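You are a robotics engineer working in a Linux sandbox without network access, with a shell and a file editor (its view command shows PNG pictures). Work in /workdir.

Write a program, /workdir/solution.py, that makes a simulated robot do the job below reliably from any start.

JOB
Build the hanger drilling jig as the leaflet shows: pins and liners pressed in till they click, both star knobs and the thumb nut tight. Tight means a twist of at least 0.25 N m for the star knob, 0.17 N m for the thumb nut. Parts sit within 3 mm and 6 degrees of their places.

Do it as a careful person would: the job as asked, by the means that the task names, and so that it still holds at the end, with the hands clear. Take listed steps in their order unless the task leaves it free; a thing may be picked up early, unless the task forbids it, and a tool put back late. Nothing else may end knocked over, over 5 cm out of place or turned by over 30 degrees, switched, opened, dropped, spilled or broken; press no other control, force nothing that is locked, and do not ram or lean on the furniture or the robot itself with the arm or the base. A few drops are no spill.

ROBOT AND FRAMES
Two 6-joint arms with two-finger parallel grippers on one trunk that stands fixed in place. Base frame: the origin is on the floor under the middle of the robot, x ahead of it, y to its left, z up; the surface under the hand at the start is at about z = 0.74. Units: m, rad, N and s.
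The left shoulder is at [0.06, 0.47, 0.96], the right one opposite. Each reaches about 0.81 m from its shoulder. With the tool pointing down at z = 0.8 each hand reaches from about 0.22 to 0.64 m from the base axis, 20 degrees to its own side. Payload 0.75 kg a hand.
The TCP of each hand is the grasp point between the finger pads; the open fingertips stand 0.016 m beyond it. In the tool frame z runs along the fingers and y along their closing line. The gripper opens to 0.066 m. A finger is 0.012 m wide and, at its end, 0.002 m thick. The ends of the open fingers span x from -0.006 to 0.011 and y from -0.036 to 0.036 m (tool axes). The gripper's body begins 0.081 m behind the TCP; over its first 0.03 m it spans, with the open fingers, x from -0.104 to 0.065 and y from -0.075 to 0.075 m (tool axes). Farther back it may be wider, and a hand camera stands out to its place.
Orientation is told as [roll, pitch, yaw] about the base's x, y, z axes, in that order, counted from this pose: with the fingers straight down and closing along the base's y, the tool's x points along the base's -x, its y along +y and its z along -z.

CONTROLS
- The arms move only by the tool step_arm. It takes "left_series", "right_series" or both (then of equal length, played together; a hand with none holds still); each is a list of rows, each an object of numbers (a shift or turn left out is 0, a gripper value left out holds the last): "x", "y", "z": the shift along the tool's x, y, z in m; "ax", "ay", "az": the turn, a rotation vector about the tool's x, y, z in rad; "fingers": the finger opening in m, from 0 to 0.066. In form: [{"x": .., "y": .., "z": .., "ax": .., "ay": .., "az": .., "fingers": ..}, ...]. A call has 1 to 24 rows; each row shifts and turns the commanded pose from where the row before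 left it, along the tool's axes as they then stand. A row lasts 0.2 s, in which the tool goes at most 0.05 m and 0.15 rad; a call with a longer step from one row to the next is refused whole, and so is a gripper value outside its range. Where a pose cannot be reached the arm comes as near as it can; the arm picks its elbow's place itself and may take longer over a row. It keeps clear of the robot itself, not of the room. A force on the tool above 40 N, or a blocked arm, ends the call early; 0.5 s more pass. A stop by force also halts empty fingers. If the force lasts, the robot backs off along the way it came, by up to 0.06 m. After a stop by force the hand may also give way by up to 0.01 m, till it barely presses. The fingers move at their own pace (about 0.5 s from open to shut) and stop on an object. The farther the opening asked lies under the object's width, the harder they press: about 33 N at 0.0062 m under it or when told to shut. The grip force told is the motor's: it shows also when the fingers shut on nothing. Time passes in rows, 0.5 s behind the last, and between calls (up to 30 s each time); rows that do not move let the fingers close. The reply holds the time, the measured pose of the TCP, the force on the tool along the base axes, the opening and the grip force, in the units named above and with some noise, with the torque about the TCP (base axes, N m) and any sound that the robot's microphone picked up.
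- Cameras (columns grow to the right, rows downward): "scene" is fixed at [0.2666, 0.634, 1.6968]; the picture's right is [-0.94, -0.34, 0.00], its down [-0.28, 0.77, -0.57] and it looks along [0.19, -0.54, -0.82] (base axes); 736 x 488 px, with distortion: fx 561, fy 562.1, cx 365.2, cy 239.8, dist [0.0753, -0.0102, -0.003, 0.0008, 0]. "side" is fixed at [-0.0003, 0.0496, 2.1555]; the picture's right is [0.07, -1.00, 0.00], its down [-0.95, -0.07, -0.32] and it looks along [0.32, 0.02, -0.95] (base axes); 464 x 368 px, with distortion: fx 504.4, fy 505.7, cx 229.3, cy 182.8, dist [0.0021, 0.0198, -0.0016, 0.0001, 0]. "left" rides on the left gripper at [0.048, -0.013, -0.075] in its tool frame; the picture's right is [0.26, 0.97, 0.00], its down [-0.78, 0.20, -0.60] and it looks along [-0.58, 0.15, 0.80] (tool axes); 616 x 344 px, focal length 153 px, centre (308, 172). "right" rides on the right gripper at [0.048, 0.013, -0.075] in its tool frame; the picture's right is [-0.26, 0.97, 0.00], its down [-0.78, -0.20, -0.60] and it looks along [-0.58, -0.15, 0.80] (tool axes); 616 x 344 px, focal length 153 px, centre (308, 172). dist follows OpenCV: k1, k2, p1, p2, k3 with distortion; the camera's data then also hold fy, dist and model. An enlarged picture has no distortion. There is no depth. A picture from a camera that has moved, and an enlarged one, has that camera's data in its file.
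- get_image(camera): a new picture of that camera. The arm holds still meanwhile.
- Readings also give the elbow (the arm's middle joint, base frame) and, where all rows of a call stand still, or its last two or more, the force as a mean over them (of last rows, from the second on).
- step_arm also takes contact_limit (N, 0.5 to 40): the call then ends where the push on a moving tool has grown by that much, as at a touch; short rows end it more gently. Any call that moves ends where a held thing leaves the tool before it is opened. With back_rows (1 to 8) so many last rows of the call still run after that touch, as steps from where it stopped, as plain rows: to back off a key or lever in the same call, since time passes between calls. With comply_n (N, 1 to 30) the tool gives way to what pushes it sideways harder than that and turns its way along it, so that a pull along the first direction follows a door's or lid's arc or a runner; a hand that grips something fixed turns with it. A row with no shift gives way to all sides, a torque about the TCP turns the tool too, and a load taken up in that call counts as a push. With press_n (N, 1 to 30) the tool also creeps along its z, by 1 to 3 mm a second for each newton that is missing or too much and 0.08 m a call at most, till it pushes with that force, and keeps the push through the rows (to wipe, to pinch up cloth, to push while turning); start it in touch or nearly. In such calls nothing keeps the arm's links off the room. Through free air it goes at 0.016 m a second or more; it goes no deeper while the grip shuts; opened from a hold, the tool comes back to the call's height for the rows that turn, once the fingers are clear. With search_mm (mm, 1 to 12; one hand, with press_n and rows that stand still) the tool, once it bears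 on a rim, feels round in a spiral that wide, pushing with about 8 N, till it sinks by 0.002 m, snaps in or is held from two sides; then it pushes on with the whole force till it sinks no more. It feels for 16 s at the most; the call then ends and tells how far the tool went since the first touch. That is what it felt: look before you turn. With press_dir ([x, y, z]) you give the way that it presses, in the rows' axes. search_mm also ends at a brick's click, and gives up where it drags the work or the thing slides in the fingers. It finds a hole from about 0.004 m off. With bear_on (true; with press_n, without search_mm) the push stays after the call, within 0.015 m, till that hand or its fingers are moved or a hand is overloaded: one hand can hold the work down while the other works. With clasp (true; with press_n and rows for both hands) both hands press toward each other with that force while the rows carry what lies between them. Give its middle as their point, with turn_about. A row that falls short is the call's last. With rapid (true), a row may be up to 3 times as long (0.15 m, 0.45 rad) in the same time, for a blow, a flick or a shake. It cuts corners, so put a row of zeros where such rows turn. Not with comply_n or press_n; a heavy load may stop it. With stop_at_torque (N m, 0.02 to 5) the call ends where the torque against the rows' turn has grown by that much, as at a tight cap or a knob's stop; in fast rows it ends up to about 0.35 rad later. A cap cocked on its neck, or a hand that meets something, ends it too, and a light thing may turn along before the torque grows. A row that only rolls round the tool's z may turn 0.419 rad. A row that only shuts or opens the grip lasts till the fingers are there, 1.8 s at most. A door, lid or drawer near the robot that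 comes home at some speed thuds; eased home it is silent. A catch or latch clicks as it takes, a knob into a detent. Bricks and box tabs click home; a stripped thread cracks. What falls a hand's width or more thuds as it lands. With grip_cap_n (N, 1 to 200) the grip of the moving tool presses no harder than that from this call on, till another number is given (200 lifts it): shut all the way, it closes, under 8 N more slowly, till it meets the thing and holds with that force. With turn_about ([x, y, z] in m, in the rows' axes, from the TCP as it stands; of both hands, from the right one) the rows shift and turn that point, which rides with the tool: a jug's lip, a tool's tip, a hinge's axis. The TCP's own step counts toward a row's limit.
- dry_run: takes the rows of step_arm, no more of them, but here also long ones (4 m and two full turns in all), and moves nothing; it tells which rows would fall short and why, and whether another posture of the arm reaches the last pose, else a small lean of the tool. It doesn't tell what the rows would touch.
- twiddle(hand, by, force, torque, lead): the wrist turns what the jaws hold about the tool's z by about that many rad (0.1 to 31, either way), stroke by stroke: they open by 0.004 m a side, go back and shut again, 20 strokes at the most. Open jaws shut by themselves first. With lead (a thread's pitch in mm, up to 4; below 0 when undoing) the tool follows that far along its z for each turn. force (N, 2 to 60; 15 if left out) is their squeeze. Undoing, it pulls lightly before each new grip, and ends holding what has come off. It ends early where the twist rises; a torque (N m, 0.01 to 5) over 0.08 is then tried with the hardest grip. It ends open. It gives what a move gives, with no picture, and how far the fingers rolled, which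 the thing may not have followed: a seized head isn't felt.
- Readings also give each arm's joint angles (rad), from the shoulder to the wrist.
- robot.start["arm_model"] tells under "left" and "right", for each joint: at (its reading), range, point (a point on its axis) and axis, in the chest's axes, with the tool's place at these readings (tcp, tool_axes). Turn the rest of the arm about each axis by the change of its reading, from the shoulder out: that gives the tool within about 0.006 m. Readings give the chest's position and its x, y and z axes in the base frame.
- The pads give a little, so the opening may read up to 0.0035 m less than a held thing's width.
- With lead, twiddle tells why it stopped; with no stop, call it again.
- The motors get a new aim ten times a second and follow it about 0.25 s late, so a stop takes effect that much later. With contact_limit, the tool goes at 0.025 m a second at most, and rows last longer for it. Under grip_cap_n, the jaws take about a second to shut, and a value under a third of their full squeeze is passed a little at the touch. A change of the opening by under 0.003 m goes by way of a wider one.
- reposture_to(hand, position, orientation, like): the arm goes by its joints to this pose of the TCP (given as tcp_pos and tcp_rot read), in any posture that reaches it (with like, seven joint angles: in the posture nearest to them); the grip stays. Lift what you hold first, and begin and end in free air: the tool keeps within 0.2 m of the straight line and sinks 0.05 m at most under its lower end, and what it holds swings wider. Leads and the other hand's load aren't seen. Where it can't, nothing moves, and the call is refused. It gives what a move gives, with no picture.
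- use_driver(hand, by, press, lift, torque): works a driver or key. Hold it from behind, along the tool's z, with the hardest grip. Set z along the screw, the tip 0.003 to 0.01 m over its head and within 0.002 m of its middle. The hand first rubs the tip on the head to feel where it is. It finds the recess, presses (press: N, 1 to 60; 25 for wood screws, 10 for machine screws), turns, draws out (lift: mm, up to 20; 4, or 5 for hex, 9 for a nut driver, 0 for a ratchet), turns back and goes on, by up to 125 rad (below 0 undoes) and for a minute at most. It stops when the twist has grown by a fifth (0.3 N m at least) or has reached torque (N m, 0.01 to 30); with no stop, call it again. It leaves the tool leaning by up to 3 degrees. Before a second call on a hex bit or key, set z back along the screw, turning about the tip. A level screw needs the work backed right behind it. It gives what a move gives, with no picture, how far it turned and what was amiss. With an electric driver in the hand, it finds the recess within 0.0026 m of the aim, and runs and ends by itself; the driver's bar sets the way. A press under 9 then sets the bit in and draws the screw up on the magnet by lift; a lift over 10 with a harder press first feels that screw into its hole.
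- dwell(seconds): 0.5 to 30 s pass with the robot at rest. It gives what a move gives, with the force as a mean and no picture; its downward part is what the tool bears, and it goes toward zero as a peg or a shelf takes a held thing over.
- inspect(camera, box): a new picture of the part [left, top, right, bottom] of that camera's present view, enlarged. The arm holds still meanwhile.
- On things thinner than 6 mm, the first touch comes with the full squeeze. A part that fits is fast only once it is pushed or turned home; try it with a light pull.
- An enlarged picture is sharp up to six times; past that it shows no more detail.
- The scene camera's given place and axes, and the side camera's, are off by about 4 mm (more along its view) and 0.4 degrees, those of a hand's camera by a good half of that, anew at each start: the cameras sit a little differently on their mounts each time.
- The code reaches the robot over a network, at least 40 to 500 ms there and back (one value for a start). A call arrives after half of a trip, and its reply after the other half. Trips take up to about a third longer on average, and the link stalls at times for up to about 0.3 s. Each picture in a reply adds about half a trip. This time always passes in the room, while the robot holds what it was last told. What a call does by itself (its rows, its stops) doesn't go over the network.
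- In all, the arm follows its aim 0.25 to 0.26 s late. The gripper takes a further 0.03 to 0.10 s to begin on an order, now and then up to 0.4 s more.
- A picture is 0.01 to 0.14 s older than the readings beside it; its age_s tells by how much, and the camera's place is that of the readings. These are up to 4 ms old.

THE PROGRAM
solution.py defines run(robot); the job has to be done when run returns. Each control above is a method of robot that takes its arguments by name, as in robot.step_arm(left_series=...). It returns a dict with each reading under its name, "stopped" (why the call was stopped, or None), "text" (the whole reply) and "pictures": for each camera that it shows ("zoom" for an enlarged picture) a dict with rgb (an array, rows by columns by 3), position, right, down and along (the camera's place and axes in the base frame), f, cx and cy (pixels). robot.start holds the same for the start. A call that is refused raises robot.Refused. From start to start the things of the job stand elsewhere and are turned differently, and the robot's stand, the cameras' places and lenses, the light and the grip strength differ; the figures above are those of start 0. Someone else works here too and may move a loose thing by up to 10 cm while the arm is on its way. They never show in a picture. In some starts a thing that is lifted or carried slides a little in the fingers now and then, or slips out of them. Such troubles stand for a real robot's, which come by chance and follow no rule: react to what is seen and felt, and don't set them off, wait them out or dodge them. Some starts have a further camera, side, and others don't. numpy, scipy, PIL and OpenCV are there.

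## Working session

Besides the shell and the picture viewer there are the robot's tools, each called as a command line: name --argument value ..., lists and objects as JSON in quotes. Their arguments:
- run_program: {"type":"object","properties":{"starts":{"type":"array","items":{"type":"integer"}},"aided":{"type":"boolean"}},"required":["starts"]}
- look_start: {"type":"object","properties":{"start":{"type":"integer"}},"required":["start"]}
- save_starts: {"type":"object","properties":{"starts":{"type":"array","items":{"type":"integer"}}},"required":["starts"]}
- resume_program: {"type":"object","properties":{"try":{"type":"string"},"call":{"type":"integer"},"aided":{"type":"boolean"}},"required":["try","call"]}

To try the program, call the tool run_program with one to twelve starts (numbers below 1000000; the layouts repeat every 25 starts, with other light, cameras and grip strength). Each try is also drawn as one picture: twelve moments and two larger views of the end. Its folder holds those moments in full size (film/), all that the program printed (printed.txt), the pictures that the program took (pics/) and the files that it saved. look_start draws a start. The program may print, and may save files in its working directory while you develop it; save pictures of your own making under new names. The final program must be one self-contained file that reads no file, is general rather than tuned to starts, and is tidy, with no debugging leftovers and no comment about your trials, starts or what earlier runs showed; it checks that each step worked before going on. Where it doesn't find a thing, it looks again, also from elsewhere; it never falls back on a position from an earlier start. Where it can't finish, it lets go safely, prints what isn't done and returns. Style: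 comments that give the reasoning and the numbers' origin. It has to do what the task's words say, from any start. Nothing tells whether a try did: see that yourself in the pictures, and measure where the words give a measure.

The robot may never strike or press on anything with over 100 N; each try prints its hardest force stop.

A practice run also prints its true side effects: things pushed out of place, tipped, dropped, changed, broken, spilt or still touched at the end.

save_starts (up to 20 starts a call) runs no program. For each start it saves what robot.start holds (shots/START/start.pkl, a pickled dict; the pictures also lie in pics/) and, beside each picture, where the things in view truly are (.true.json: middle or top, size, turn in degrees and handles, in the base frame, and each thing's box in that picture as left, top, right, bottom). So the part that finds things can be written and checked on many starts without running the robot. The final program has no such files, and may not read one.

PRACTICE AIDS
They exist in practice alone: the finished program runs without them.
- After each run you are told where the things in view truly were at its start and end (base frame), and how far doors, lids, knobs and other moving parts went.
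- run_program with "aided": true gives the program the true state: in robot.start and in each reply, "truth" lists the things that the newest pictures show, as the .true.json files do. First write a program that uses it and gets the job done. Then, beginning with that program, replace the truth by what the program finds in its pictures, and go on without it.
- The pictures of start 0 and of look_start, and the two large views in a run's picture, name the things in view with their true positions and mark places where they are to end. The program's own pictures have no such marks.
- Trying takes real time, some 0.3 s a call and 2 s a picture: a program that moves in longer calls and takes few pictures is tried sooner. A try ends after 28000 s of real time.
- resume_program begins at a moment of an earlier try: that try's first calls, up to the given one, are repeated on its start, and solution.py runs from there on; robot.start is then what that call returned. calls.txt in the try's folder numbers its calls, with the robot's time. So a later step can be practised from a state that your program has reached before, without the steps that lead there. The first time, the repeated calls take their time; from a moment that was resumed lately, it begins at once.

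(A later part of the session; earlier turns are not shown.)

```bash
cd /workdir/runs; awk '$1>375 && $1<730' 039_start288/say.txt | grep -v "truth" | cut -c1-190
```

```text
 379.4     miss [ 4.1  2.5 11.6  0.7 -0.6 -0.6] F [-11.5 -10.    7.8] M [-1.1  1.2 -0.2] w 14.7
 384.8     rubbed [-3.9 -0.5  4.9 -0.5  1.2  0.2] F [-14.4 -13.9   7.6] M [-0.1  0.1 -0.9] w 14.7
 385.8 TRIAL pin 0 rub z -6.6 [ 0.3 -0.9 -0.3] [-2.  -0.2  5.   0.   0.3 -0.4]
 388.0   held [-1.4  0.3  0.5  0.3 -1.3 -0.5] 0.45 159 or [ -4.3   0.1   3.3  -0.1 -10.9  -0. ] 0.64 opening 14.7
 388.0   holder [-0.4 -0.3  0.7 -0.  -0.1 -0.1] 0.84 177
 390.1 MISHAP the right arm refused a move (it found no way there; nothing moved)
 413.9 displaced []
 428.5 identify op pin [359.  65. 760.] op pin 1.0:0.68 op pin -0.0:0.23
 428.5 MOVE stop pin right cost 14.3 
 445.5 pick stop pin right lean 45 q [ 1.2  0.7  1.4 -1.1  0.5  1.4] seen [ 0.2 -0.1  0.   0.1  0.   0.5] 0.64
 453.9   gripped 14.7 32.5 off [ 0.2 -0.5 -0.7  0.1 -0.1 -0.2]
 455.2   place cost 4.4
 459.9   held [-0.7 -0.2  0.6 -0.3 -1.3  0.5] 0.22 155 or [ 7.3 -0.4  2.   0.3  2.2 -0.6] 0.82 opening 14.4
 459.9   holder [ 0.2 -0.1  0.2  0.  -0.  -0. ] 0.87 51
 465.8     peck [0. 0.] from [ 0.9 -1.  14.3] [ 0.3  1.5  7.7  0.1 -0.1 -0.1] F [-12.1 -12.1   7.9] M [-1.4  1.9  0.1] w 14.7
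 466.9     down [ 2.5  3.3  7.4  0.9 -0.8  0.1] F [0.  0.5 7.5] M [-1.   2.3 -0.9] w 14.7
 468.9   held [ 0.5  0.1 -0.4  0.   0.1 -0.1] 0.51 170 or [ 2.2  0.5 -2.7 -0.4  6.   0.7] 0.76 opening 14.7
 468.9   holder [-0.2 -0.2  0.5 -0.  -0.1 -0.1] 0.86 142
 473.9     peck [0. 0.] from [-0.7 -0.9 12. ] [ 3.8  1.8 11.6  0.4 -0.8 -0.2] F [ -8.5 -10.8   6.8] M [-1.   0.3  0.5] w 14.7
 478.8     peck [-0.2  0.5] from [-0.8 -0.1 12.2] [ 1.1  2.3  8.2  0.4 -0.3  0.1] F [ -9.4 -10.4   6.7] M [-1.6  1.8 -0.4] w 14.4
 480.0     down [ 2.   2.8  7.   1.  -0.4 -0.2] F [-7.6 -8.1  9.7] M [-0.7  1.4 -1.1] w 14.4
 482.1   held [-1.   0.3  1.3 -0.2 -2.4  0.5] 0.64 170 or [-1.3  0.4  1.6 -0.2 -3.3  0.5] 0.67 opening 14.7
 482.1   holder [-0.5 -0.4  0.8  0.  -0.2 -0.1] 0.83 190
 485.1     peck [-0.2  0.5] from [-0.   1.5 15.3] [ 2.5  3.5 11.4  0.6 -0.7  0. ] F [-5.8 -7.8  8.8] M [-1.7  1.6  0.3] w 14.7
 490.0     peck [0. 0.] from [-1.3 -0.5 11.6] [ 2.6  3.4 10.7  0.6 -0.8  0.1] F [-11.1 -11.2   8.4] M [-1.8  1.9 -0.2] w 14.7
 493.3     peck [ 0.5 -0.5] from [ 0.6  0.1 15. ] [ 2.8  3.  10.3  0.4 -0.8  0. ] F [-10.6 -11.3   8.5] M [-1.9  2.  -0.2] w 14.7
 498.1     peck [ 0.5 -1. ] from [ 1.3 -2.5 13.3] [ 3.4  1.9 10.6  0.6 -0.6 -0.1] F [-12.1 -10.7   8.5] M [-1.8  1.7 -0.6] w 14.7
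 500.2   held [ 0.7 -0.6 -1.1  0.2  0.4 -0.5] 0.46 170 or [ 2.8 -0.4 -3.5  0.   9.6 -0.1] 0.71 opening 14.7
 500.2 MISHAP the stop pin would not go in
 502.4   halved
 525.7 displaced [('bushing', array([396.,  70., 758.]))]
 540.5 identify op pin [362.  58. 760.] op pin 1.0:0.69 r knob 0.5:0.29
 566.5 identify ushing [420. 119. 756.] ushing -0.3:0.66 washer -0.0:0.32
 566.5 MOVE stop pin right cost 13.5 
 584.2 pick stop pin right lean 45 q [ 0.9  0.8  1.3  1.   0.7 -1.6] seen [-0.   0.1 -0.   0.  -0.   0.2] 0.65
 589.8   gripped 14.4 33.0 off [ 1.5  1.5 -0.1  0.  -0.4  0.1]
 591.0   place cost 4.5
 595.1   centring [0.8 1.  1.3]
 595.1   held [ 0.2  0.6 -0.1 -0.6  0.2  1.2] 0.77 160 or [ 0.3  0.6 -0.2 -0.8  0.3  1.2] 0.77 opening 14.4
 595.1   holder [ 0.1  0.1  0.2  0.  -0.  -0. ] 0.82 68
 601.3     peck [0. 0.] from [ 1.1  2.2 18.2] [ 2.4  2.9 11.7  0.7 -0.8  0.2] F [-9.6 -9.2  8.9] M [-1.4  1.5  0.8] w 14.4
 606.3     peck [0. 0.] from [-0.1  0.4 14.3] [ 3.   2.5 11.8  0.6 -0.9  0.2] F [-11.2 -12.2   6.8] M [-1.4  0.8  0.8] w 14.4
 611.2     peck [ 0.  -0.5] from [-0.5 -1.1 13.2] [ 3.   2.2 12.1  0.6 -0.8 -0.1] F [-11.6 -10.7   6.9] M [-1.7  0.9  0. ] w 14.4
 616.0     peck [-0.8  0.2] from [-1.9  0.3 10.9] [ 0.5  2.3 11.3  0.5 -0.6 -0.1] F [-13.4 -13.    8.5] M [-1.9  2.2  0.5] w 14.7
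 618.1   held [ 0.8 -0.4 -0.9  0.2  2.  -0.5] 0.76 162 or [ 0.9 -0.4 -1.1  0.3  2.5 -0.5] 0.77 opening 14.7
 618.1   holder [-0.1 -0.3  0.5 -0.  -0.1 -0.1] 0.85 150
 623.0     peck [ 0.5 -0.8] from [ 0.7 -1.1 13. ] [ 3.8  0.3 11.5  0.8 -0.8 -0.3] F [-6.5 -7.8  6.6] M [-1.4  1.4  0.7] w 14.7
 627.7     peck [-0.5 -0.2] from [-1.2 -0.7 12.3] [ 0.2  1.8  7.7  0.  -0.4  0.1] F [-11.9 -12.1   7.1] M [-1.8  2.2  0.2] w 14.7
 628.7     down [ 1.8  3.1  7.   0.5 -0.8  0.1] F [-13.3 -11.7   8.5] M [-2.   1.7 -0.5] w 14.7
 630.8   held [ 0.4 -0.3 -0.8  0.1  1.  -0.3] 0.52 162 or [ 1.9 -0.2 -1.1 -0.2  8.9  0.2] 0.65 opening 14.7
 630.8   holder [-0.3 -0.1  0.6 -0.  -0.1 -0.1] 0.86 149
 634.6     peck [-0.5 -0.2] from [-0.2 -0.  14.8] [ 1.6  2.6  9.9  0.5 -0.6  0.2] F [-3.7 -8.2 11.4] M [-2.8  1.2 -0.8] w 14.7
 639.8     peck [-1.2 -1.2] from [-1.2 -1.5 14. ] [ 0.8  1.1 10.6  0.2 -0.6  0.4] F [-3.7 -7.  10.3] M [-2.5  0.6 -0.8] w 14.7
 644.5     peck [ 1. -2.] from [-0.2 -2.4 11.8] [ 3.9  1.4 10.9  0.5 -0.6 -0.1] F [-3.9 -8.7 10.9] M [-2.1  0.7 -0.5] w 14.7
 649.6     peck [-1.2  1.8] from [-1.6  1.7 13.5] [ 1.   4.8 11.   0.8 -0.4 -0.1] F [-2.8 -5.7  7.8] M [-1.1  0.5  0. ] w 14.7
 651.7   held [-0.2  0.1  0.8 -0.2  0.5  0.6] 0.53 162 or [-1.7 -0.   0.9  0.2 -7.8 -0.6] 0.76 opening 14.7
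 651.7 MISHAP the stop pin would not go in
 673.2 displaced []
 687.1 identify op pin [409.  21. 760.] op pin 1.0:0.61 op pin -1.0:0.23
 687.1 MOVE stop pin right cost 15.2 
 698.8 pick stop pin right lean 45 q [ 0.8  0.7  1.5  1.1  0.5 -1.6] seen [ 0.2  0.2 -0.  -0.1  0.  -0.1] 0.67
 704.7   gripped 14.4 32.5 off [-0.7 -0.7 -0.9 -0.3 -0.2  0.4]
 705.9   place cost 4.3
 710.0   centring [1.  1.3 0.8]
 710.0   held [ 0.3 -0.  -0.5  0.  -0.6 -0. ] 0.76 158 or [ 0.3 -0.  -0.5  0.  -0.7 -0. ] 0.76 opening 14.7
 710.0   holder [ 0.3 -0.2  0.2  0.  -0.  -0.1] 0.84 57
 716.0     peck [0. 0.] from [ 0.3  0.2 14.3] [ 4.5  3.2 11.8  0.7 -0.9  0. ] F [-13.1 -11.4   7.2] M [ 0.2 -0.1 -0.4] w 14.7
 721.5     peck [-0.5 -0.2] from [ 0.9 -0.1 16.6] [-0.8  0.8  5.5  0.1  0.   0.1] F [-12.6 -11.3   9.3] M [-2.   2.4  0.3] w 14.7
 722.6     down [ 1.5  2.7  4.9  0.5 -0.7  0. ] F [-10.2  -9.    7.7] M [-2.6  2.6  0.9] w 14.7
 723.6     F9 [ 1.   2.1  4.7  0.5 -0.5 -0.2] F [-0.1 -1.  10.8] M [ 2.2 -3.8  1.4]
 724.5    >> None ['heard: snap']
 724.5     F13 [-1.2  0.3 -0.8  0.1  0.8 -0.4] F [-4.1 -2.9 14.6] M [ 3.3 -3.5 -0.1]
 727.7   holder [-0.1 -0.1  0.3  0.  -0.1 -0. ] 0.85 260
 727.7   CHECK [ 0.  -0.1 -0.4  0.   0.7  0. ] 0.60 154
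 727.7 MOVE stop pin right cost 32.9 [295.  83. 748.]
```

```bash
cd /workdir/runs; awk '$1>180 && $1<352' 039_start294/say.txt | cut -c1-250; awk '$1>940 && $1<1100' 039_start288/say.txt | cut -c1-190
```

```text
 184.8 identify op pin [418. -32. 760.] op pin 1.0:0.65 op pin -1.0:0.24
 184.8 MOVE bushing right cost 21.3 [377. -78. 740.]
 206.1 pick bushing right lean -45 q [ 0.7  1.1  0.7 -0.3  0.6 -2.6] seen [-0.5 -0.8  0.2 -0.  -0.   0.2] 0.67
 211.8    >> stopped in row 4 (right hand): the force on the tool changed by as much as was asked; the commanded pose now lies on the row's line, as far along as the tool got []
 211.8 MISHAP the fingers came down on something
 230.6 displaced []
 243.2 identify ushing [626.  -9. 758.] ushing 1.0:0.73 op pin 1.0:0.32
 243.2 MOVE bushing right cost 21.7 [377. -78. 740.]
 267.9 pick bushing right lean -45 q [ 0.7  1.1  0.7 -0.4  0.6 -2.6] seen [-0.5 -0.2  0.4  0.1 -0.  -0.3] 0.67
 272.0    >> stopped in row 4 (right hand): the force on the tool changed by as much as was asked; the commanded pose now lies on the row's line, as far along as the tool got []
 272.0 MISHAP the fingers came down on something
 290.4 displaced []
 303.9 identify ushing [626.  -9. 758.] ushing 1.0:0.73 op pin 1.0:0.33
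 303.9 MOVE bushing left cost 24.7 [377. -78. 740.]
 334.6 pick bushing left lean 55 q [ 0.8  1.1  0.8 -0.7  0.4  0.7] seen [-0.   0.3  0.  -0.1 -0.  -0.3] 0.65
 341.9   gripped 22.1 33.1 off [ 0.4 -0.3 -0.5 -0.4  0.1  0.2]
 343.1   place cost 3.4
 346.8   centring [0.3]
 346.8   held [ 1.  -0.   0.7  0.  -0.1 -0. ] 0.79 314 or [ 1.  -0.   0.7  0.  -0.1 -0. ] 0.79 opening 22.1
 349.2     laid [-1.3 -3.4 -1.7 -0.5 -0.1 -0.2] F [-3.   5.5  4.8] M [0.9 0.  1.4] w 22.1
 351.6 MOVE stop pin left cost 12.5 
 942.0   holder [-0.  -0.2 -0.   0.1 -0.  -0.1] 0.83 132
 942.0   CHECK [-0.3  1.2  1.5  1.2 -0.6 -0. ] 0.72 148
 942.0    truth [0.59, -0.075, 0.766] -42.0 1
 942.0 MOVE backing strip right cost 11.6 
 946.3 pick backing strip right lean -30 q [0.8 0.7 1.6 0.7 0.7 1.6] seen [-0.2  0.3 -0.1  0.   0.  -0.1] 0.96
 952.9   gripped 38.7 32.7 off [ 0.2  0.   0.6 -0.  -0.1 -0.1]
 954.1   place cost 2.7
 955.0   halved
 957.6   halved
 962.6   centring [0.8 1.2 0.9]
 962.6   held [-2.2 -0.  -0.9  0.1 -0.6 -0.1] 0.94 113 or [-2.6  0.1 -1.4 -0.  -0.1 -0.2] 0.96 opening 38.7
 962.6   holder [-0.   0.2 -0.  -0.1  0.  -0.1] 0.79 472
 966.8     peck [0. 0.] from [ 0.8 -0.4 13.4] [ 1.8 -1.1 11.1 -0.2 -0.4  0.2] F [-5.5 -7.3 10.3] M [-0.3  2.   2. ] w 38.7
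 966.8    truth [0.524, -0.029, 0.764] -90.0 1
 970.1     peck [-0.5  0.2] from [-0.1  0.  14.1] [ 2.2  2.3 11.4  0.3 -0.5  0.2] F [-6.4 -7.4  8. ] M [-0.2  2.4  0.6] w 38.7
 970.1    truth [0.524, -0.026, 0.764] -90.0 0
 974.3     peck [-1.  0.] from [-1.   0.7 14.7] [ 2.4  3.5 11.5  0.7 -0.8  0.1] F [-6.7 -8.9  7.6] M [-0.7  2.5  0.9] w 38.7
 974.3    truth [0.525, -0.025, 0.764] -90.0 0
 978.7     peck [-0.8 -1. ] from [ 0.2 -1.1 15. ] [ 3.3  2.9 11.5  0.7 -0.8 -0. ] F [-6.8 -8.2  6.5] M [-0.9  0.2 -1.1] w 38.7
 980.8   centring [1.2 0.9 1. ]
 980.8   held [-0.2  0.  -0.5  0.2 -0.7  0.1] 0.95 107 or [-0.3  0.1 -0.8  0.2 -0.7  0.1] 0.97 opening 38.7
 980.8   holder [-0.2 -0.2 -0.1  0.1 -0.  -0. ] 0.79 420
 985.8     peck [-1.2 -0.8] from [-1.  -0.6 14.4] [ 1.6  3.2 11.6  0.7 -0.7  0.3] F [-8.1 -9.5  8.2] M [-1.   2.5  0.4] w 38.7
 990.8     peck [-1.8  0.2] from [-1.9  0.3 13.6] [ 0.8  4.2 11.8  0.8 -0.7  0.1] F [ -9.1 -11.4   7.7] M [1.1 2.1 0.6] w 38.7
 995.0     peck [-0.8 -2. ] from [-0.6 -1.2 14.1] [ 1.9 -0.6 11.2  0.2 -0.7  0.3] F [-4.9 -5.8 10.7] M [0.1 1.7 2.5] w 38.7
 999.8     peck [ 0.  -2.8] from [-0.2 -2.7 14. ] [ 3.6  0.3 11.4  0.6 -0.7  0.3] F [-10.8 -14.4   9.8] M [1.8 0.9 2.7] w 38.7
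1001.8   centring [0.9 1.  0.9]
1001.8   held [-0.1 -0.1  0.   0.1 -0.6  0. ] 0.95 110 or [-0.1 -0.2  0.4  1.  -0.7  0.5] 0.96 opening 38.7
1001.8   holder [-0.  -0.  -0.1 -0.  -0.1 -0.1] 0.85 331
1005.4     peck [-2.2 -1.2] from [-2.2 -2.2 14.2] [-0.4 -0.1 11.2 -0.1 -0.3 -0.2] F [-17.2 -19.1  11.7] M [2.4 0.  3.6] w 38.7
1009.5     peck [-2.   1.5] from [-1.6  0.9 14.1] [ 1.1  4.5 11.3  0.8 -0.7 -0.1] F [-6.1 -8.5  7.3] M [-0.9  2.5  0.4] w 38.7
1014.5     peck [3. 0.] from [ 3.1  1.2 16. ] [ 5.9  0.  11.3 -0.1 -0.8  0.2] F [-5.2 -5.7 12.5] M [-0.5  2.4  1.7] w 38.7
1018.6     peck [-3.5 -0.2] from [-3.6 -0.7 14. ] [-0.9  2.1 11.4  0.5 -0.5 -0.2] F [-10.7 -14.    9.6] M [0.5 0.1 0.6] w 38.7
1020.7   centring [1.  0.9 1. ]
1020.7   held [-0.1  0.1 -0.6  0.3 -0.5 -0.1] 0.94 108 or [-0.3  0.2 -1.3  0.  -0.4 -0.3] 0.98 opening 38.7
1020.7 MISHAP the backing strip would not go in
1023.1   halved
1044.9 displaced []
1059.2 identify  strip [374.   6. 745.]  strip 1.0:0.95  strip 0.0:0.23
1059.2 MOVE backing strip right cost 11.5 
1067.4 pick backing strip right lean 30 q [ 0.9  0.8  1.3  0.6  0.8 -1.4] seen [-0.2  0.2  0.  -0.   0.   0. ] 0.97
1072.2   gripped 38.7 33.0 off [-0.4 -0.6 -0.7 -0.   0.1 -0.1]
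1073.4   place cost 2.5
1078.8   centring [0.9 1.  0.9]
1078.8   held [ 0.1 -0.1  0.4  0.2 -0.4  0. ] 0.86 159 or [ 0.1 -0.1  0.6  0.5 -0.5 -0.2] 0.86 opening 38.7
1078.8   holder [-0.1 -0.1 -0.   0.  -0.  -0. ] 0.82 527
1083.1     peck [0. 0.] from [-0.3  0.6 15. ] [ 1.   2.3 11.7  0.4 -0.3  0.1] F [-12.8 -14.   11.4] M [1.2 1.6 0.5] w 38.7
1083.1    truth [0.521, -0.028, 0.764] -90.0 1
1087.9     peck [ 0.2 -0.5] from [ 0. -1. 13.] [ 2.1  4.2 12.1  0.6 -0.5  0.1] F [-10.8 -12.2   7.9] M [-0.9  3.   0.5] w 38.7
1087.9    truth [0.523, -0.026, 0.764] -90.0 1
1091.3     peck [ 0.8 -0.2] from [ 1.  -1.  14.4] [ 4.1  4.7 12.1  0.9 -0.6  0.2] F [ -9.6 -11.9   8.2] M [-0.7  2.7  0.9] w 38.7
1091.3    truth [0.525, -0.026, 0.764] -90.0 1
1095.6     peck [-1.  -0.2] from [-0.7 -0.2 13.7] [-0.9 -0.1  1.5 -0.2  0.3  0.1] F [ -8.9 -12.8   3.5] M [-1.5  0.6  0.3] w 38.7
1096.7     down [ 0.2  0.5  0.1  0.2 -0.5  0. ] F [4.2 8.2 8.1] M [-3.6  3.1 -2.2] w 38.7
1099.8   holder [-0.1  0.   0.2  0.1 -0.1  0. ] 0.80 760
1099.8   CHECK [-0.1  0.4  0.7 -0.4 -0.2  0.1] 0.97 147
1099.8    truth [0.521, -0.03, 0.752] -90.0 0
1099.8 MOVE riser left cost 4.7 
```

```bash
cd /workdir/dev; cat t_pl.py; python3 t_pl.py 2>&1 | tail -40; cat t_pk2.py
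```

```text
import glob,re,pickle,numpy as np
np.set_printoptions(precision=1,suppress=True)
for f in sorted(glob.glob('/workdir/runs/03[6-9]*/say.txt')+glob.glob('/workdir/runs/0[4-9]*/say.txt')):
    on=False; P=[]; down=None
    for l in open(f):
        if 'MOVE' in l: on='guide plate' in l; arm=l.split()[4] if on else None
        if on and ' peck ' in l: a=re.findall(r'\[([^\]]*)\]',l); P.append(([float(x) for x in a[1].split()],[float(x) for x in a[2].split()]))
        if on and ' down ' in l: down=np.array([float(x) for x in re.findall(r'\[([^\]]*)\]',l)[0].split()]); A=arm
    if down is None: continue
    M=[np.array(b[:2])-a[:2] for a,b in P if b[2]>26]
    if not M: print(f[14:26],A,'first try',P[0][0],down[[0,1,5]]); continue
    u=np.mean(M,0); n=np.linalg.norm(u); u/=n; R=np.array([u,[-u[1],u[0]]])
    print(f[14:26],A,'slide %.1f'%n,u,'seat',R@down[:2],down[5],'|',*['%s%s'%(R@a[:2],'x' if b[2]>26 else 'OK') for a,b in P][-7:],len(P))
036_start239 left first try [0.2, -0.8, 32.8] [ 0.4 -1.7 -0.4]
036_start242 left slide 3.3 [ 1.  -0.3] seat [ 3.8 -1.9] 0.0 | [-0.6 -0.9]x [ 0.  -0.4]OK 2
036_start243 left slide 3.1 [ 1.  -0.1] seat [0.9 0.4] -0.6 | [-0.3 -0.5]OK [0.6 0.4]x [ 1.5 -0.1]OK 3
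037_start250 left slide 1.8 [ 1.  -0.2] seat [ 0.5 -0.6] 0.0 | [ 2.2 -0.3]x [0.4 0.4]OK 2
037_start254 left slide 3.4 [ 0.5 -0.9] seat [-1.2  0.5] -0.1 | [-0.1 -0.3]x [0.3 0.8]OK 2
037_start255 left slide 3.5 [ 0.6 -0.8] seat [ 0.7 -0.4] -0.0 | [0.1 1.6]x [-1.9  0.9]x [-1.8 -0.9]x [-1.4  2.1]x [-2.2  0.2]x [3.3 3. ]x [-1.9 -0.5]OK 13
037_start258 left slide 2.8 [ 0.3 -0.9] seat [-0.4 -0.4] 0.3 | [-0.4 -0.6]x [0.  0.3]x [-0.3  0.4]x [-0.7  0.4]x [-0.5 -1.6]x [-1.  -0.3]x [-1.5  1.1]OK 11
037_start261 left first try [-1.0, -0.8, 33.5] [ 1.  -0.4 -0.1]
037_start262 left slide 2.6 [ 1.  -0.2] seat [1.1 0.6] 0.0 | [ 0.1 -0.1]x [ 0.2 -0.1]x [0.2 1.4]OK 3
038_start263 right slide 2.6 [0.4 0.9] seat [-0.3 -0.7] -0.1 | [1.2 0.1]x [0.5 0.1]x [ 1.7 -0.1]x [-0.   0.3]OK 4
038_start265 right slide 0.5 [1.  0.3] seat [-1.4  1.8] -0.1 | [-1.4  0.8]x [ 1.3 -0.2]x [1.8 0.8]x [0.4 1.4]x [ 0.6 -0.1]x [ 0.3 -0.8]x [-1.  -0.3]OK 31
038_start266 left first try [-0.4, 1.4, 30.0] [ 0.5 -0.3  0.1]
038_start268 left slide 3.2 [1. 0.] seat [-0.8  0. ] -0.3 | [ 0.5 -0.6]x [1.  0.3]OK 2
038_start269 left slide 3.9 [ 0.7 -0.7] seat [-0.4 -0.1] -0.1 | [1.8 0.3]x [-0.1 -0.1]x [1.4 1.2]x [-0.4  0.7]x [-0.6  0.2]x [-0.3 -3.5]x [-0.6  0. ]OK 21
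Traceback (most recent call last):
  File "/workdir/dev/t_pl.py", line 7, in <module>
    if on and ' peck ' in l: a=re.findall(r'\[([^\]]*)\]',l); P.append(([float(x) for x in a[1].split()],[float(x) for x in a[2].split()]))
                                                                                                                            ~^^^
IndexError: list index out of range
import glob,re,collections,sys
R=collections.defaultdict(list)
for f in sorted(glob.glob('/workdir/runs/%s*/say.txt'%sys.argv[1])):
    for l in open(f):
        if m:=re.search(r'MOVE (.*) (left|right) cost',l): k=m[1]; R[k].append(0)
        if ' peck ' in l or '  set ' in l: R[k][-1]+=1
for k in R: print(k,sorted(collections.Counter(x for x in R[k] if x).items()))
```

```bash
cd /workdir/runs; grep -h MISHAP 03[4-9]*/say.txt | sed 's/^ *[0-9.]* //' | cut -c1-90 | sort | uniq -c | sort -rn; grep -B3 "came down" 03[0-9]*/say.txt | grep "pick\|MOVE" | cut -c1-170; grep -A1 "changed by as much" 03[4-9]*/say.txt | grep " down \| laid" | cut -c1-150 | head -30
```

```text
     46 MISHAP dropped
     25 MISHAP the riser would not go in
     17 MISHAP the left arm was stopped (stopped (left hand): the force on the tool passed its lim
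      7 MISHAP the left arm refused a move (it found no way there; nothing moved)
      6 MISHAP the fingers missed the bushing
      5 MISHAP the stop pin would not go in
      5 MISHAP the keeper bar slipped out
      4 MISHAP the right arm refused a move (it found no way there; nothing moved)
      4 MISHAP the guide plate would not go in
      3 MISHAP the stop pin is not where it was
      3 MISHAP the star knob slipped out
      3 MISHAP the bushing slipped out
      2 MISHAP the thumb nut slipped out
      2 MISHAP the riser slipped out
      2 MISHAP the riser is not where it was
      2 MISHAP the guide plate slipped out
      2 MISHAP the fingers missed the liner
      2 MISHAP the fingers came down on something
      2 MISHAP the bushing is not where it was
      1 MISHAP the washer is not where it was
      1 MISHAP the thumb nut is not where it was
      1 MISHAP the stop pin sits badly in the fingers
      1 MISHAP the stop pin is not seen in its place
      1 MISHAP the star knob sits badly in the fingers
      1 MISHAP the right arm was stopped (stopped (right hand): the arm was blocked (hand on the r
      1 MISHAP the liner is not where it was
      1 MISHAP the left arm was stopped (stopped in row 4 (left hand): the force on the tool passe
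      1 MISHAP the left arm was stopped (stopped in row 3 (left hand): the force on the tool passe
      1 MISHAP the left arm was stopped (stopped in row 2 (left hand): the force on the tool passe
      1 MISHAP the left arm was stopped (stopped (left hand): the arm was blocked; the commanded p
      1 MISHAP the keeper bar is not where it was
      1 MISHAP the guide plate is not seen in its place
      1 MISHAP the backing strip would not go in
039_start294/say.txt- 184.8 MOVE bushing right cost 21.3 [377. -78. 740.]
039_start294/say.txt- 206.1 pick bushing right lean -45 q [ 0.7  1.1  0.7 -0.3  0.6 -2.6] seen [-0.5 -0.8  0.2 -0.  -0.   0.2] 0.67
039_start294/say.txt- 243.2 MOVE bushing right cost 21.7 [377. -78. 740.]
039_start294/say.txt- 267.9 pick bushing right lean -45 q [ 0.7  1.1  0.7 -0.4  0.6 -2.6] seen [-0.5 -0.2  0.4  0.1 -0.  -0.3] 0.67
035_start206/say.txt- 902.2     down [-0.4 -1.1  0.7 -0.1  0.3  0.2] F [-7.   6.  -0.9] M [-0.5 -2.3  0.9] w 5.4
035_start206/say.txt-1538.4     down [-0.  -0.3 -0.2  0.1  0.3  0.1] F [ 6.1 -6.8  2.5] M [1.7 1.3 0.3] w 22.4
035_start207/say.txt- 615.8     down [ 2.9 -1.5 59.6 -0.9 -1.3 -0.1] F [-8.8  6.7 -2.8] M [-0.4 -1.5  0. ] w 25.5
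035_start209/say.txt- 440.3     down [ 0.9 -0.6  5.3 -0.3  0.1  0. ] F [-6.4  2.9  1.2] M [-1.1 -1.4 -0.5] w 14.7
035_start210/say.txt- 442.0     down [ 1.6  0.2 61.  -0.3 -0.8  0.3] F [-12.9   7.9  -2.1] M [-1.2 -1.  -0.9] w 25.7
036_start235/say.txt- 293.6     down [ 2.6  1.4 66.5  0.5 -0.6 -0. ] F [  8.2 -11.5  -1.9] M [1.3 2.1 0.5] w 25.8
036_start239/say.txt- 470.5     down [ 0.4 -1.7 21.3 -0.6 -1.6 -0.4] F [ 4.6 -3.1 -0.5] M [1.1 0.2 0. ] w 5.4
036_start242/say.txt- 166.1     down [ 4.4 -0.6 59.5 -0.4 -1.2 -0.2] F [-14.6  10.1  -2.5] M [-0.3 -2.5 -0.4] w 25.9
036_start243/say.txt- 344.9     down [ 1.8 -1.7 41.7 -0.9 -0.6  0.4] F [-0.1 -1.6 -9.5] M [ 3.8 -3.1 -0.1] w 25.8
037_start250/say.txt- 626.8     down [ 0.1 -2.   6.4  0.4 -0.7 -0.3] F [ 0.9 -1.8  0.8] M [-0.9 -2.1 -1.3] w 25.8
037_start255/say.txt- 323.8     down [ 1.6  0.4  4.7  0.2 -0.2  0.1] F [-10.7  -4.9  -1.9] M [ 1.8 -2.2  0.2] w 14.4
037_start255/say.txt- 738.3     down [ 0.7 -2.1  0.2 -0.2  0.   0.2] F [10.1 12.7  1.8] M [-1.2  1.8 -0.8] w 23.7
037_start258/say.txt- 657.8     down [-0.7 -0.3  7.3  0.1 -0.1 -0.1] F [1.2 1.4 1. ] M [ 0.2 -2.1  0.1] w 23.0
037_start258/say.txt-1029.3     down [ 0.2  0.2  0.6 -0.2  0.   0. ] F [0.3 1.4 0.7] M [ 0.8 -1.4 -0.3] w 23.7
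037_start262/say.txt- 267.4     down [-0.7  2.1  4.5  0.5 -0.1  0.2] F [-11.5  -6.   -0.1] M [ 1.9 -1.5  0. ] w 14.7
037_start262/say.txt- 300.1     down [ 0.4  0.4  0.2 -0.  -0.1 -0. ] F [ 0.2  0.5 -0.4] M [ 0.4 -1.6  0.3] w 39.0
038_start264/say.txt- 551.1     down [ 1.4 -0.7 15.   0.2 -0.4 -0.3] F [-0.3  0.7  1. ] M [-2.3 -1.7 -0.4] w 25.9
038_start264/say.txt- 559.5     down [ 0.5 -0.4 14.6  0.1 -0.1  0. ] F [-6.9  3.4 -1.2] M [-0.8 -1.5  0.3] w 25.9
038_start264/say.txt- 583.6     down [ 1.9 -0.4 14.6  0.1 -0.8 -0.2] F [-2.1  1.2  2.7] M [-1.2 -1.7 -0.9] w 25.9
038_start264/say.txt- 614.4     down [ 1.5 -0.2 14.9  0.3 -0.5  0.1] F [-0.9  0.5  2.9] M [-0.8 -1.3 -0.3] w 25.9
038_start264/say.txt- 703.9     down [ 1.  -0.5 16.1 -0.4 -0.2  0.1] F [-1.   0.4  1.8] M [-0.5 -1.1  0.2] w 25.5
038_start264/say.txt- 769.0     down [ 1.  -1.  15.7 -0.3 -0.2 -0.1] F [-0.9  1.3  1.6] M [-0.8 -0.6 -0.3] w 25.5
038_start264/say.txt- 857.0     down [ 1.5 -0.8 15.1 -0.4 -0.5 -0.2] F [ 0.6 -0.6  2.2] M [-0.8 -0.7 -0.4] w 25.5
038_start264/say.txt- 903.2     down [ 1.5 -0.2 13.9 -0.3 -0.7  0.1] F [-4.6  2.2  1.2] M [-1.2 -0.8  0.6] w 25.5
038_start264/say.txt- 920.4     down [ 0.2  0.  15.4  0.1 -0.2  0. ] F [-1.4  2.1 -0.5] M [-2.1 -0.7 -0.6] w 25.5
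038_start264/say.txt-1009.1     down [ 0.9 -0.5 15.3 -0.2 -0.4 -0.1] F [ 0.9 -0.2  2.6] M [-0.8 -1.4 -0.2] w 25.5
038_start264/say.txt-1017.3     down [ 0.8 -0.1 14.9 -0.3 -0.4 -0.5] F [-8.   4.8  0.9] M [-0.4 -1.7  0.2] w 25.5
038_start264/say.txt-1025.6     down [ 0.8  0.2 14.6 -0.2 -0.4 -0.2] F [-1.2  1.9  1. ] M [-1.9 -1.2 -0.1] w 25.5
038_start264/say.txt-1043.6     down [ 0.9 -0.3 15.2 -0.1 -0.4 -0.1] F [ 0.4 -0.8  2.3] M [-0.5 -1.1 -0.2] w 25.5
038_start264/say.txt-1078.3     down [ 0.9 -0.7 15.4 -0.2 -0.3 -0.2] F [ 1.3 -1.   1.8] M [-0.9 -1.1 -0.8] w 25.5
```

```bash
cd /workdir/dev; python3 t_pk2.py '03[5-8]'; grep -h " peck " ../runs/03[5-8]*/say.txt | grep "w 5\.[0-9]$" | sed 's/.*\] \[\(.*\)\] F.*/\1/' | awk '{printf "%d\n",$3+0.5}' | sort -n | uniq -c | tr '\n' ';'; cat replay.py
```

```text
liner [(1, 16), (2, 1), (4, 1), (6, 1)]
stop pin [(1, 12), (2, 7), (3, 7), (4, 3), (5, 3), (6, 2), (7, 2), (8, 1), (12, 2)]
backing strip [(1, 10), (2, 3), (3, 1), (6, 1), (9, 1)]
riser [(1, 35), (2, 9), (3, 18), (4, 2), (5, 1), (6, 2), (8, 1), (12, 2)]
guide plate [(1, 7), (2, 5), (3, 2), (4, 3), (7, 2), (9, 1), (11, 1), (12, 4)]
washer [(1, 26), (2, 5), (3, 1), (4, 2)]
star knob [(1, 21)]
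bushing [(1, 15), (2, 2), (7, 1)]
keeper bar [(1, 9)]
thumb nut [(1, 8)]
      1 18;      4 19;      3 20;     10 21;      3 22;      3 23;      1 24;      1 25;      1 26;      1 27;      9 28;     68 29;     12 31;from off import *
ALL={k.name:k for k in KINDS+[RACK]}
_cache={}
def opening(run):
    if run not in _cache:
        _cache.clear()
        L=pickle.load(open('/workdir/runs/%s/log.pkl'%run,'rb'))
        S=[e for e in L if e['tag']=='survey']; V=[]; tones_=[]
        for s in S:
            far=[unpack(d) for d in s['views']]; tones_.append(table_tone(far))
            V+=[paint(v,tones_[-1]) for v in [unpack(d) for d in s['cal']]+far]
        _cache[run]=L,S,Volume(V),tones_
    return _cache[run]
def truth_at(L,t):
    """latest truth of each thing, by the lists that show all of a kind"""
    best={}
    for e in L:
        if e['t']>t: break
        if e['tag']=='truth':
            for n in {x['name'] for x in e['things']}:
                xs=[x for x in e['things'] if x['name']==n]
                if n in NAMES and len(xs)>=len(best.get(n,[])): best[n]=xs
    return best
def scene(run,t):
    """the job just before the first local search after t; and that search's log entries"""
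    L,S,overview,tones_=opening(run)
    r=types.SimpleNamespace(start=start(0)); r.start.setdefault('stopped',None); r.start.setdefault('text','')
    job=Job(r)
    for arm,s,tone in zip(job.arms,S,tones_): arm.errors,arm.tone=s['errors'],tone
    base=Part(BASE,S[0]['base']); job.fixtures.append(base); job.explained.add(base.skin); job.overview=overview
    last=None; arm=None
    for i,e in enumerate(L):
        if e['tag']=='travel': arm=e['arm']
        if e['tag'] in('local','resurvey','identify'): e['arm']=arm
    for i,e in enumerate(L):
        tag=e['tag']
        if tag=='admit':
            p=Part(ALL[e['kind']],e['T']); (job.parts if p.kind in KINDS else job.fixtures).append(p); job.explained.add(p.skin)
        if tag=='pick':
            last=min((p for p in job.parts if p.kind.name==e['kind'] and not p.place),key=lambda p:norm(p.T[:3,3]-e['was'][:3,3])); last.T=e['was'] if norm(e['T'][:3,3]-e['was'][:3,3])>.005 else e['T']
        if tag=='held': last.T=shift(z=TABLE-apply(e['T'],last.kind.shape.points)[:,2].min())@e['T']
        if tag=='check':
            pl=min((pl for pl in PLACES if pl.kind.name==e['kind']),key=lambda pl:norm(job.goal(pl)[:3,3]-e['T'][:3,3]))
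            p=next((p for p in job.parts if p.place is pl),last); p.T,p.place,p.home=e['T'],pl,True
        if tag=='local':
            job.parts.remove(last)
            if e['t']>=t: break
    job.clutter=overview.clutter(job.explained)
    kind=ALL[e['kind']]
    for k in KINDS:
        for _ in range(job.missing(k)-(k is kind)): job.parts.append(Part(k,shift(0.9,-0.7,TABLE)))
    later=[]
    for x in L[i:]:
        if x['tag'] in('pick','dropped') or x['tag']=='local' and later: break
        if x['tag'] in('local','resurvey','identify'): later.append(x)
    tr=truth_at(L,later[-1]['t']+1)
    first=truth_at(L,[x for x in L if x['tag']=='pick'][0]['t']-3)
    adm=[Part(ALL[x['kind']],x['T']) for x in L if x['tag']=='admit'][:17]
    offs=[min((p.middle-np.array(x['centre']) for p in adm if p.kind is NAMES[n]),key=norm) for n in first for x in first[n]]
    job.off=np.median(offs,0)*[1,1,0]; job.truth=tr; job.sought=kind; job.where=e['T']
    return job,later
def views_of(job,e):
    arm=job.arms[e['arm']=='right']; V=[unpack(d) for d in e['views']]
    if e['tag']!='resurvey': return [paint(v,arm.tone) for v in V]
    return [paint(v,job.arms[int(v.T[1,3]<0)].tone if k<20 else arm.tone) for k,v in enumerate(V)]
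def true_of(job):
    """true entry of the sought part: the one of its kind that no known part explains"""
    xs=[x for n in job.truth if NAMES[n] is job.sought for x in job.truth[n]]
    x=max(xs,key=lambda x:min([norm(p.middle-job.off-x['centre']) for p in job.parts if p.kind is job.sought]+[9]))
    return np.array(x['centre'])+job.off,x['tilt']
def crop(v,point,r,size=200):
    uv=v.pixel(point); k=size/2/(r*v.f/norm(point-v.T[:3,3]))
    return cv2.warpAffine(v.rgb,np.array([[k,0,size/2-k*uv[0]],[0,k,size/2-k*uv[1]]]),(size,size),flags=cv2.INTER_CUBIC)
HARD=[('038_start263',791),('038_start263',1152),('038_start263',2002),('038_start263',2126),('038_start266',1145),('038_start266',1287),('038_start265',1254),('038_start268',606)]
```

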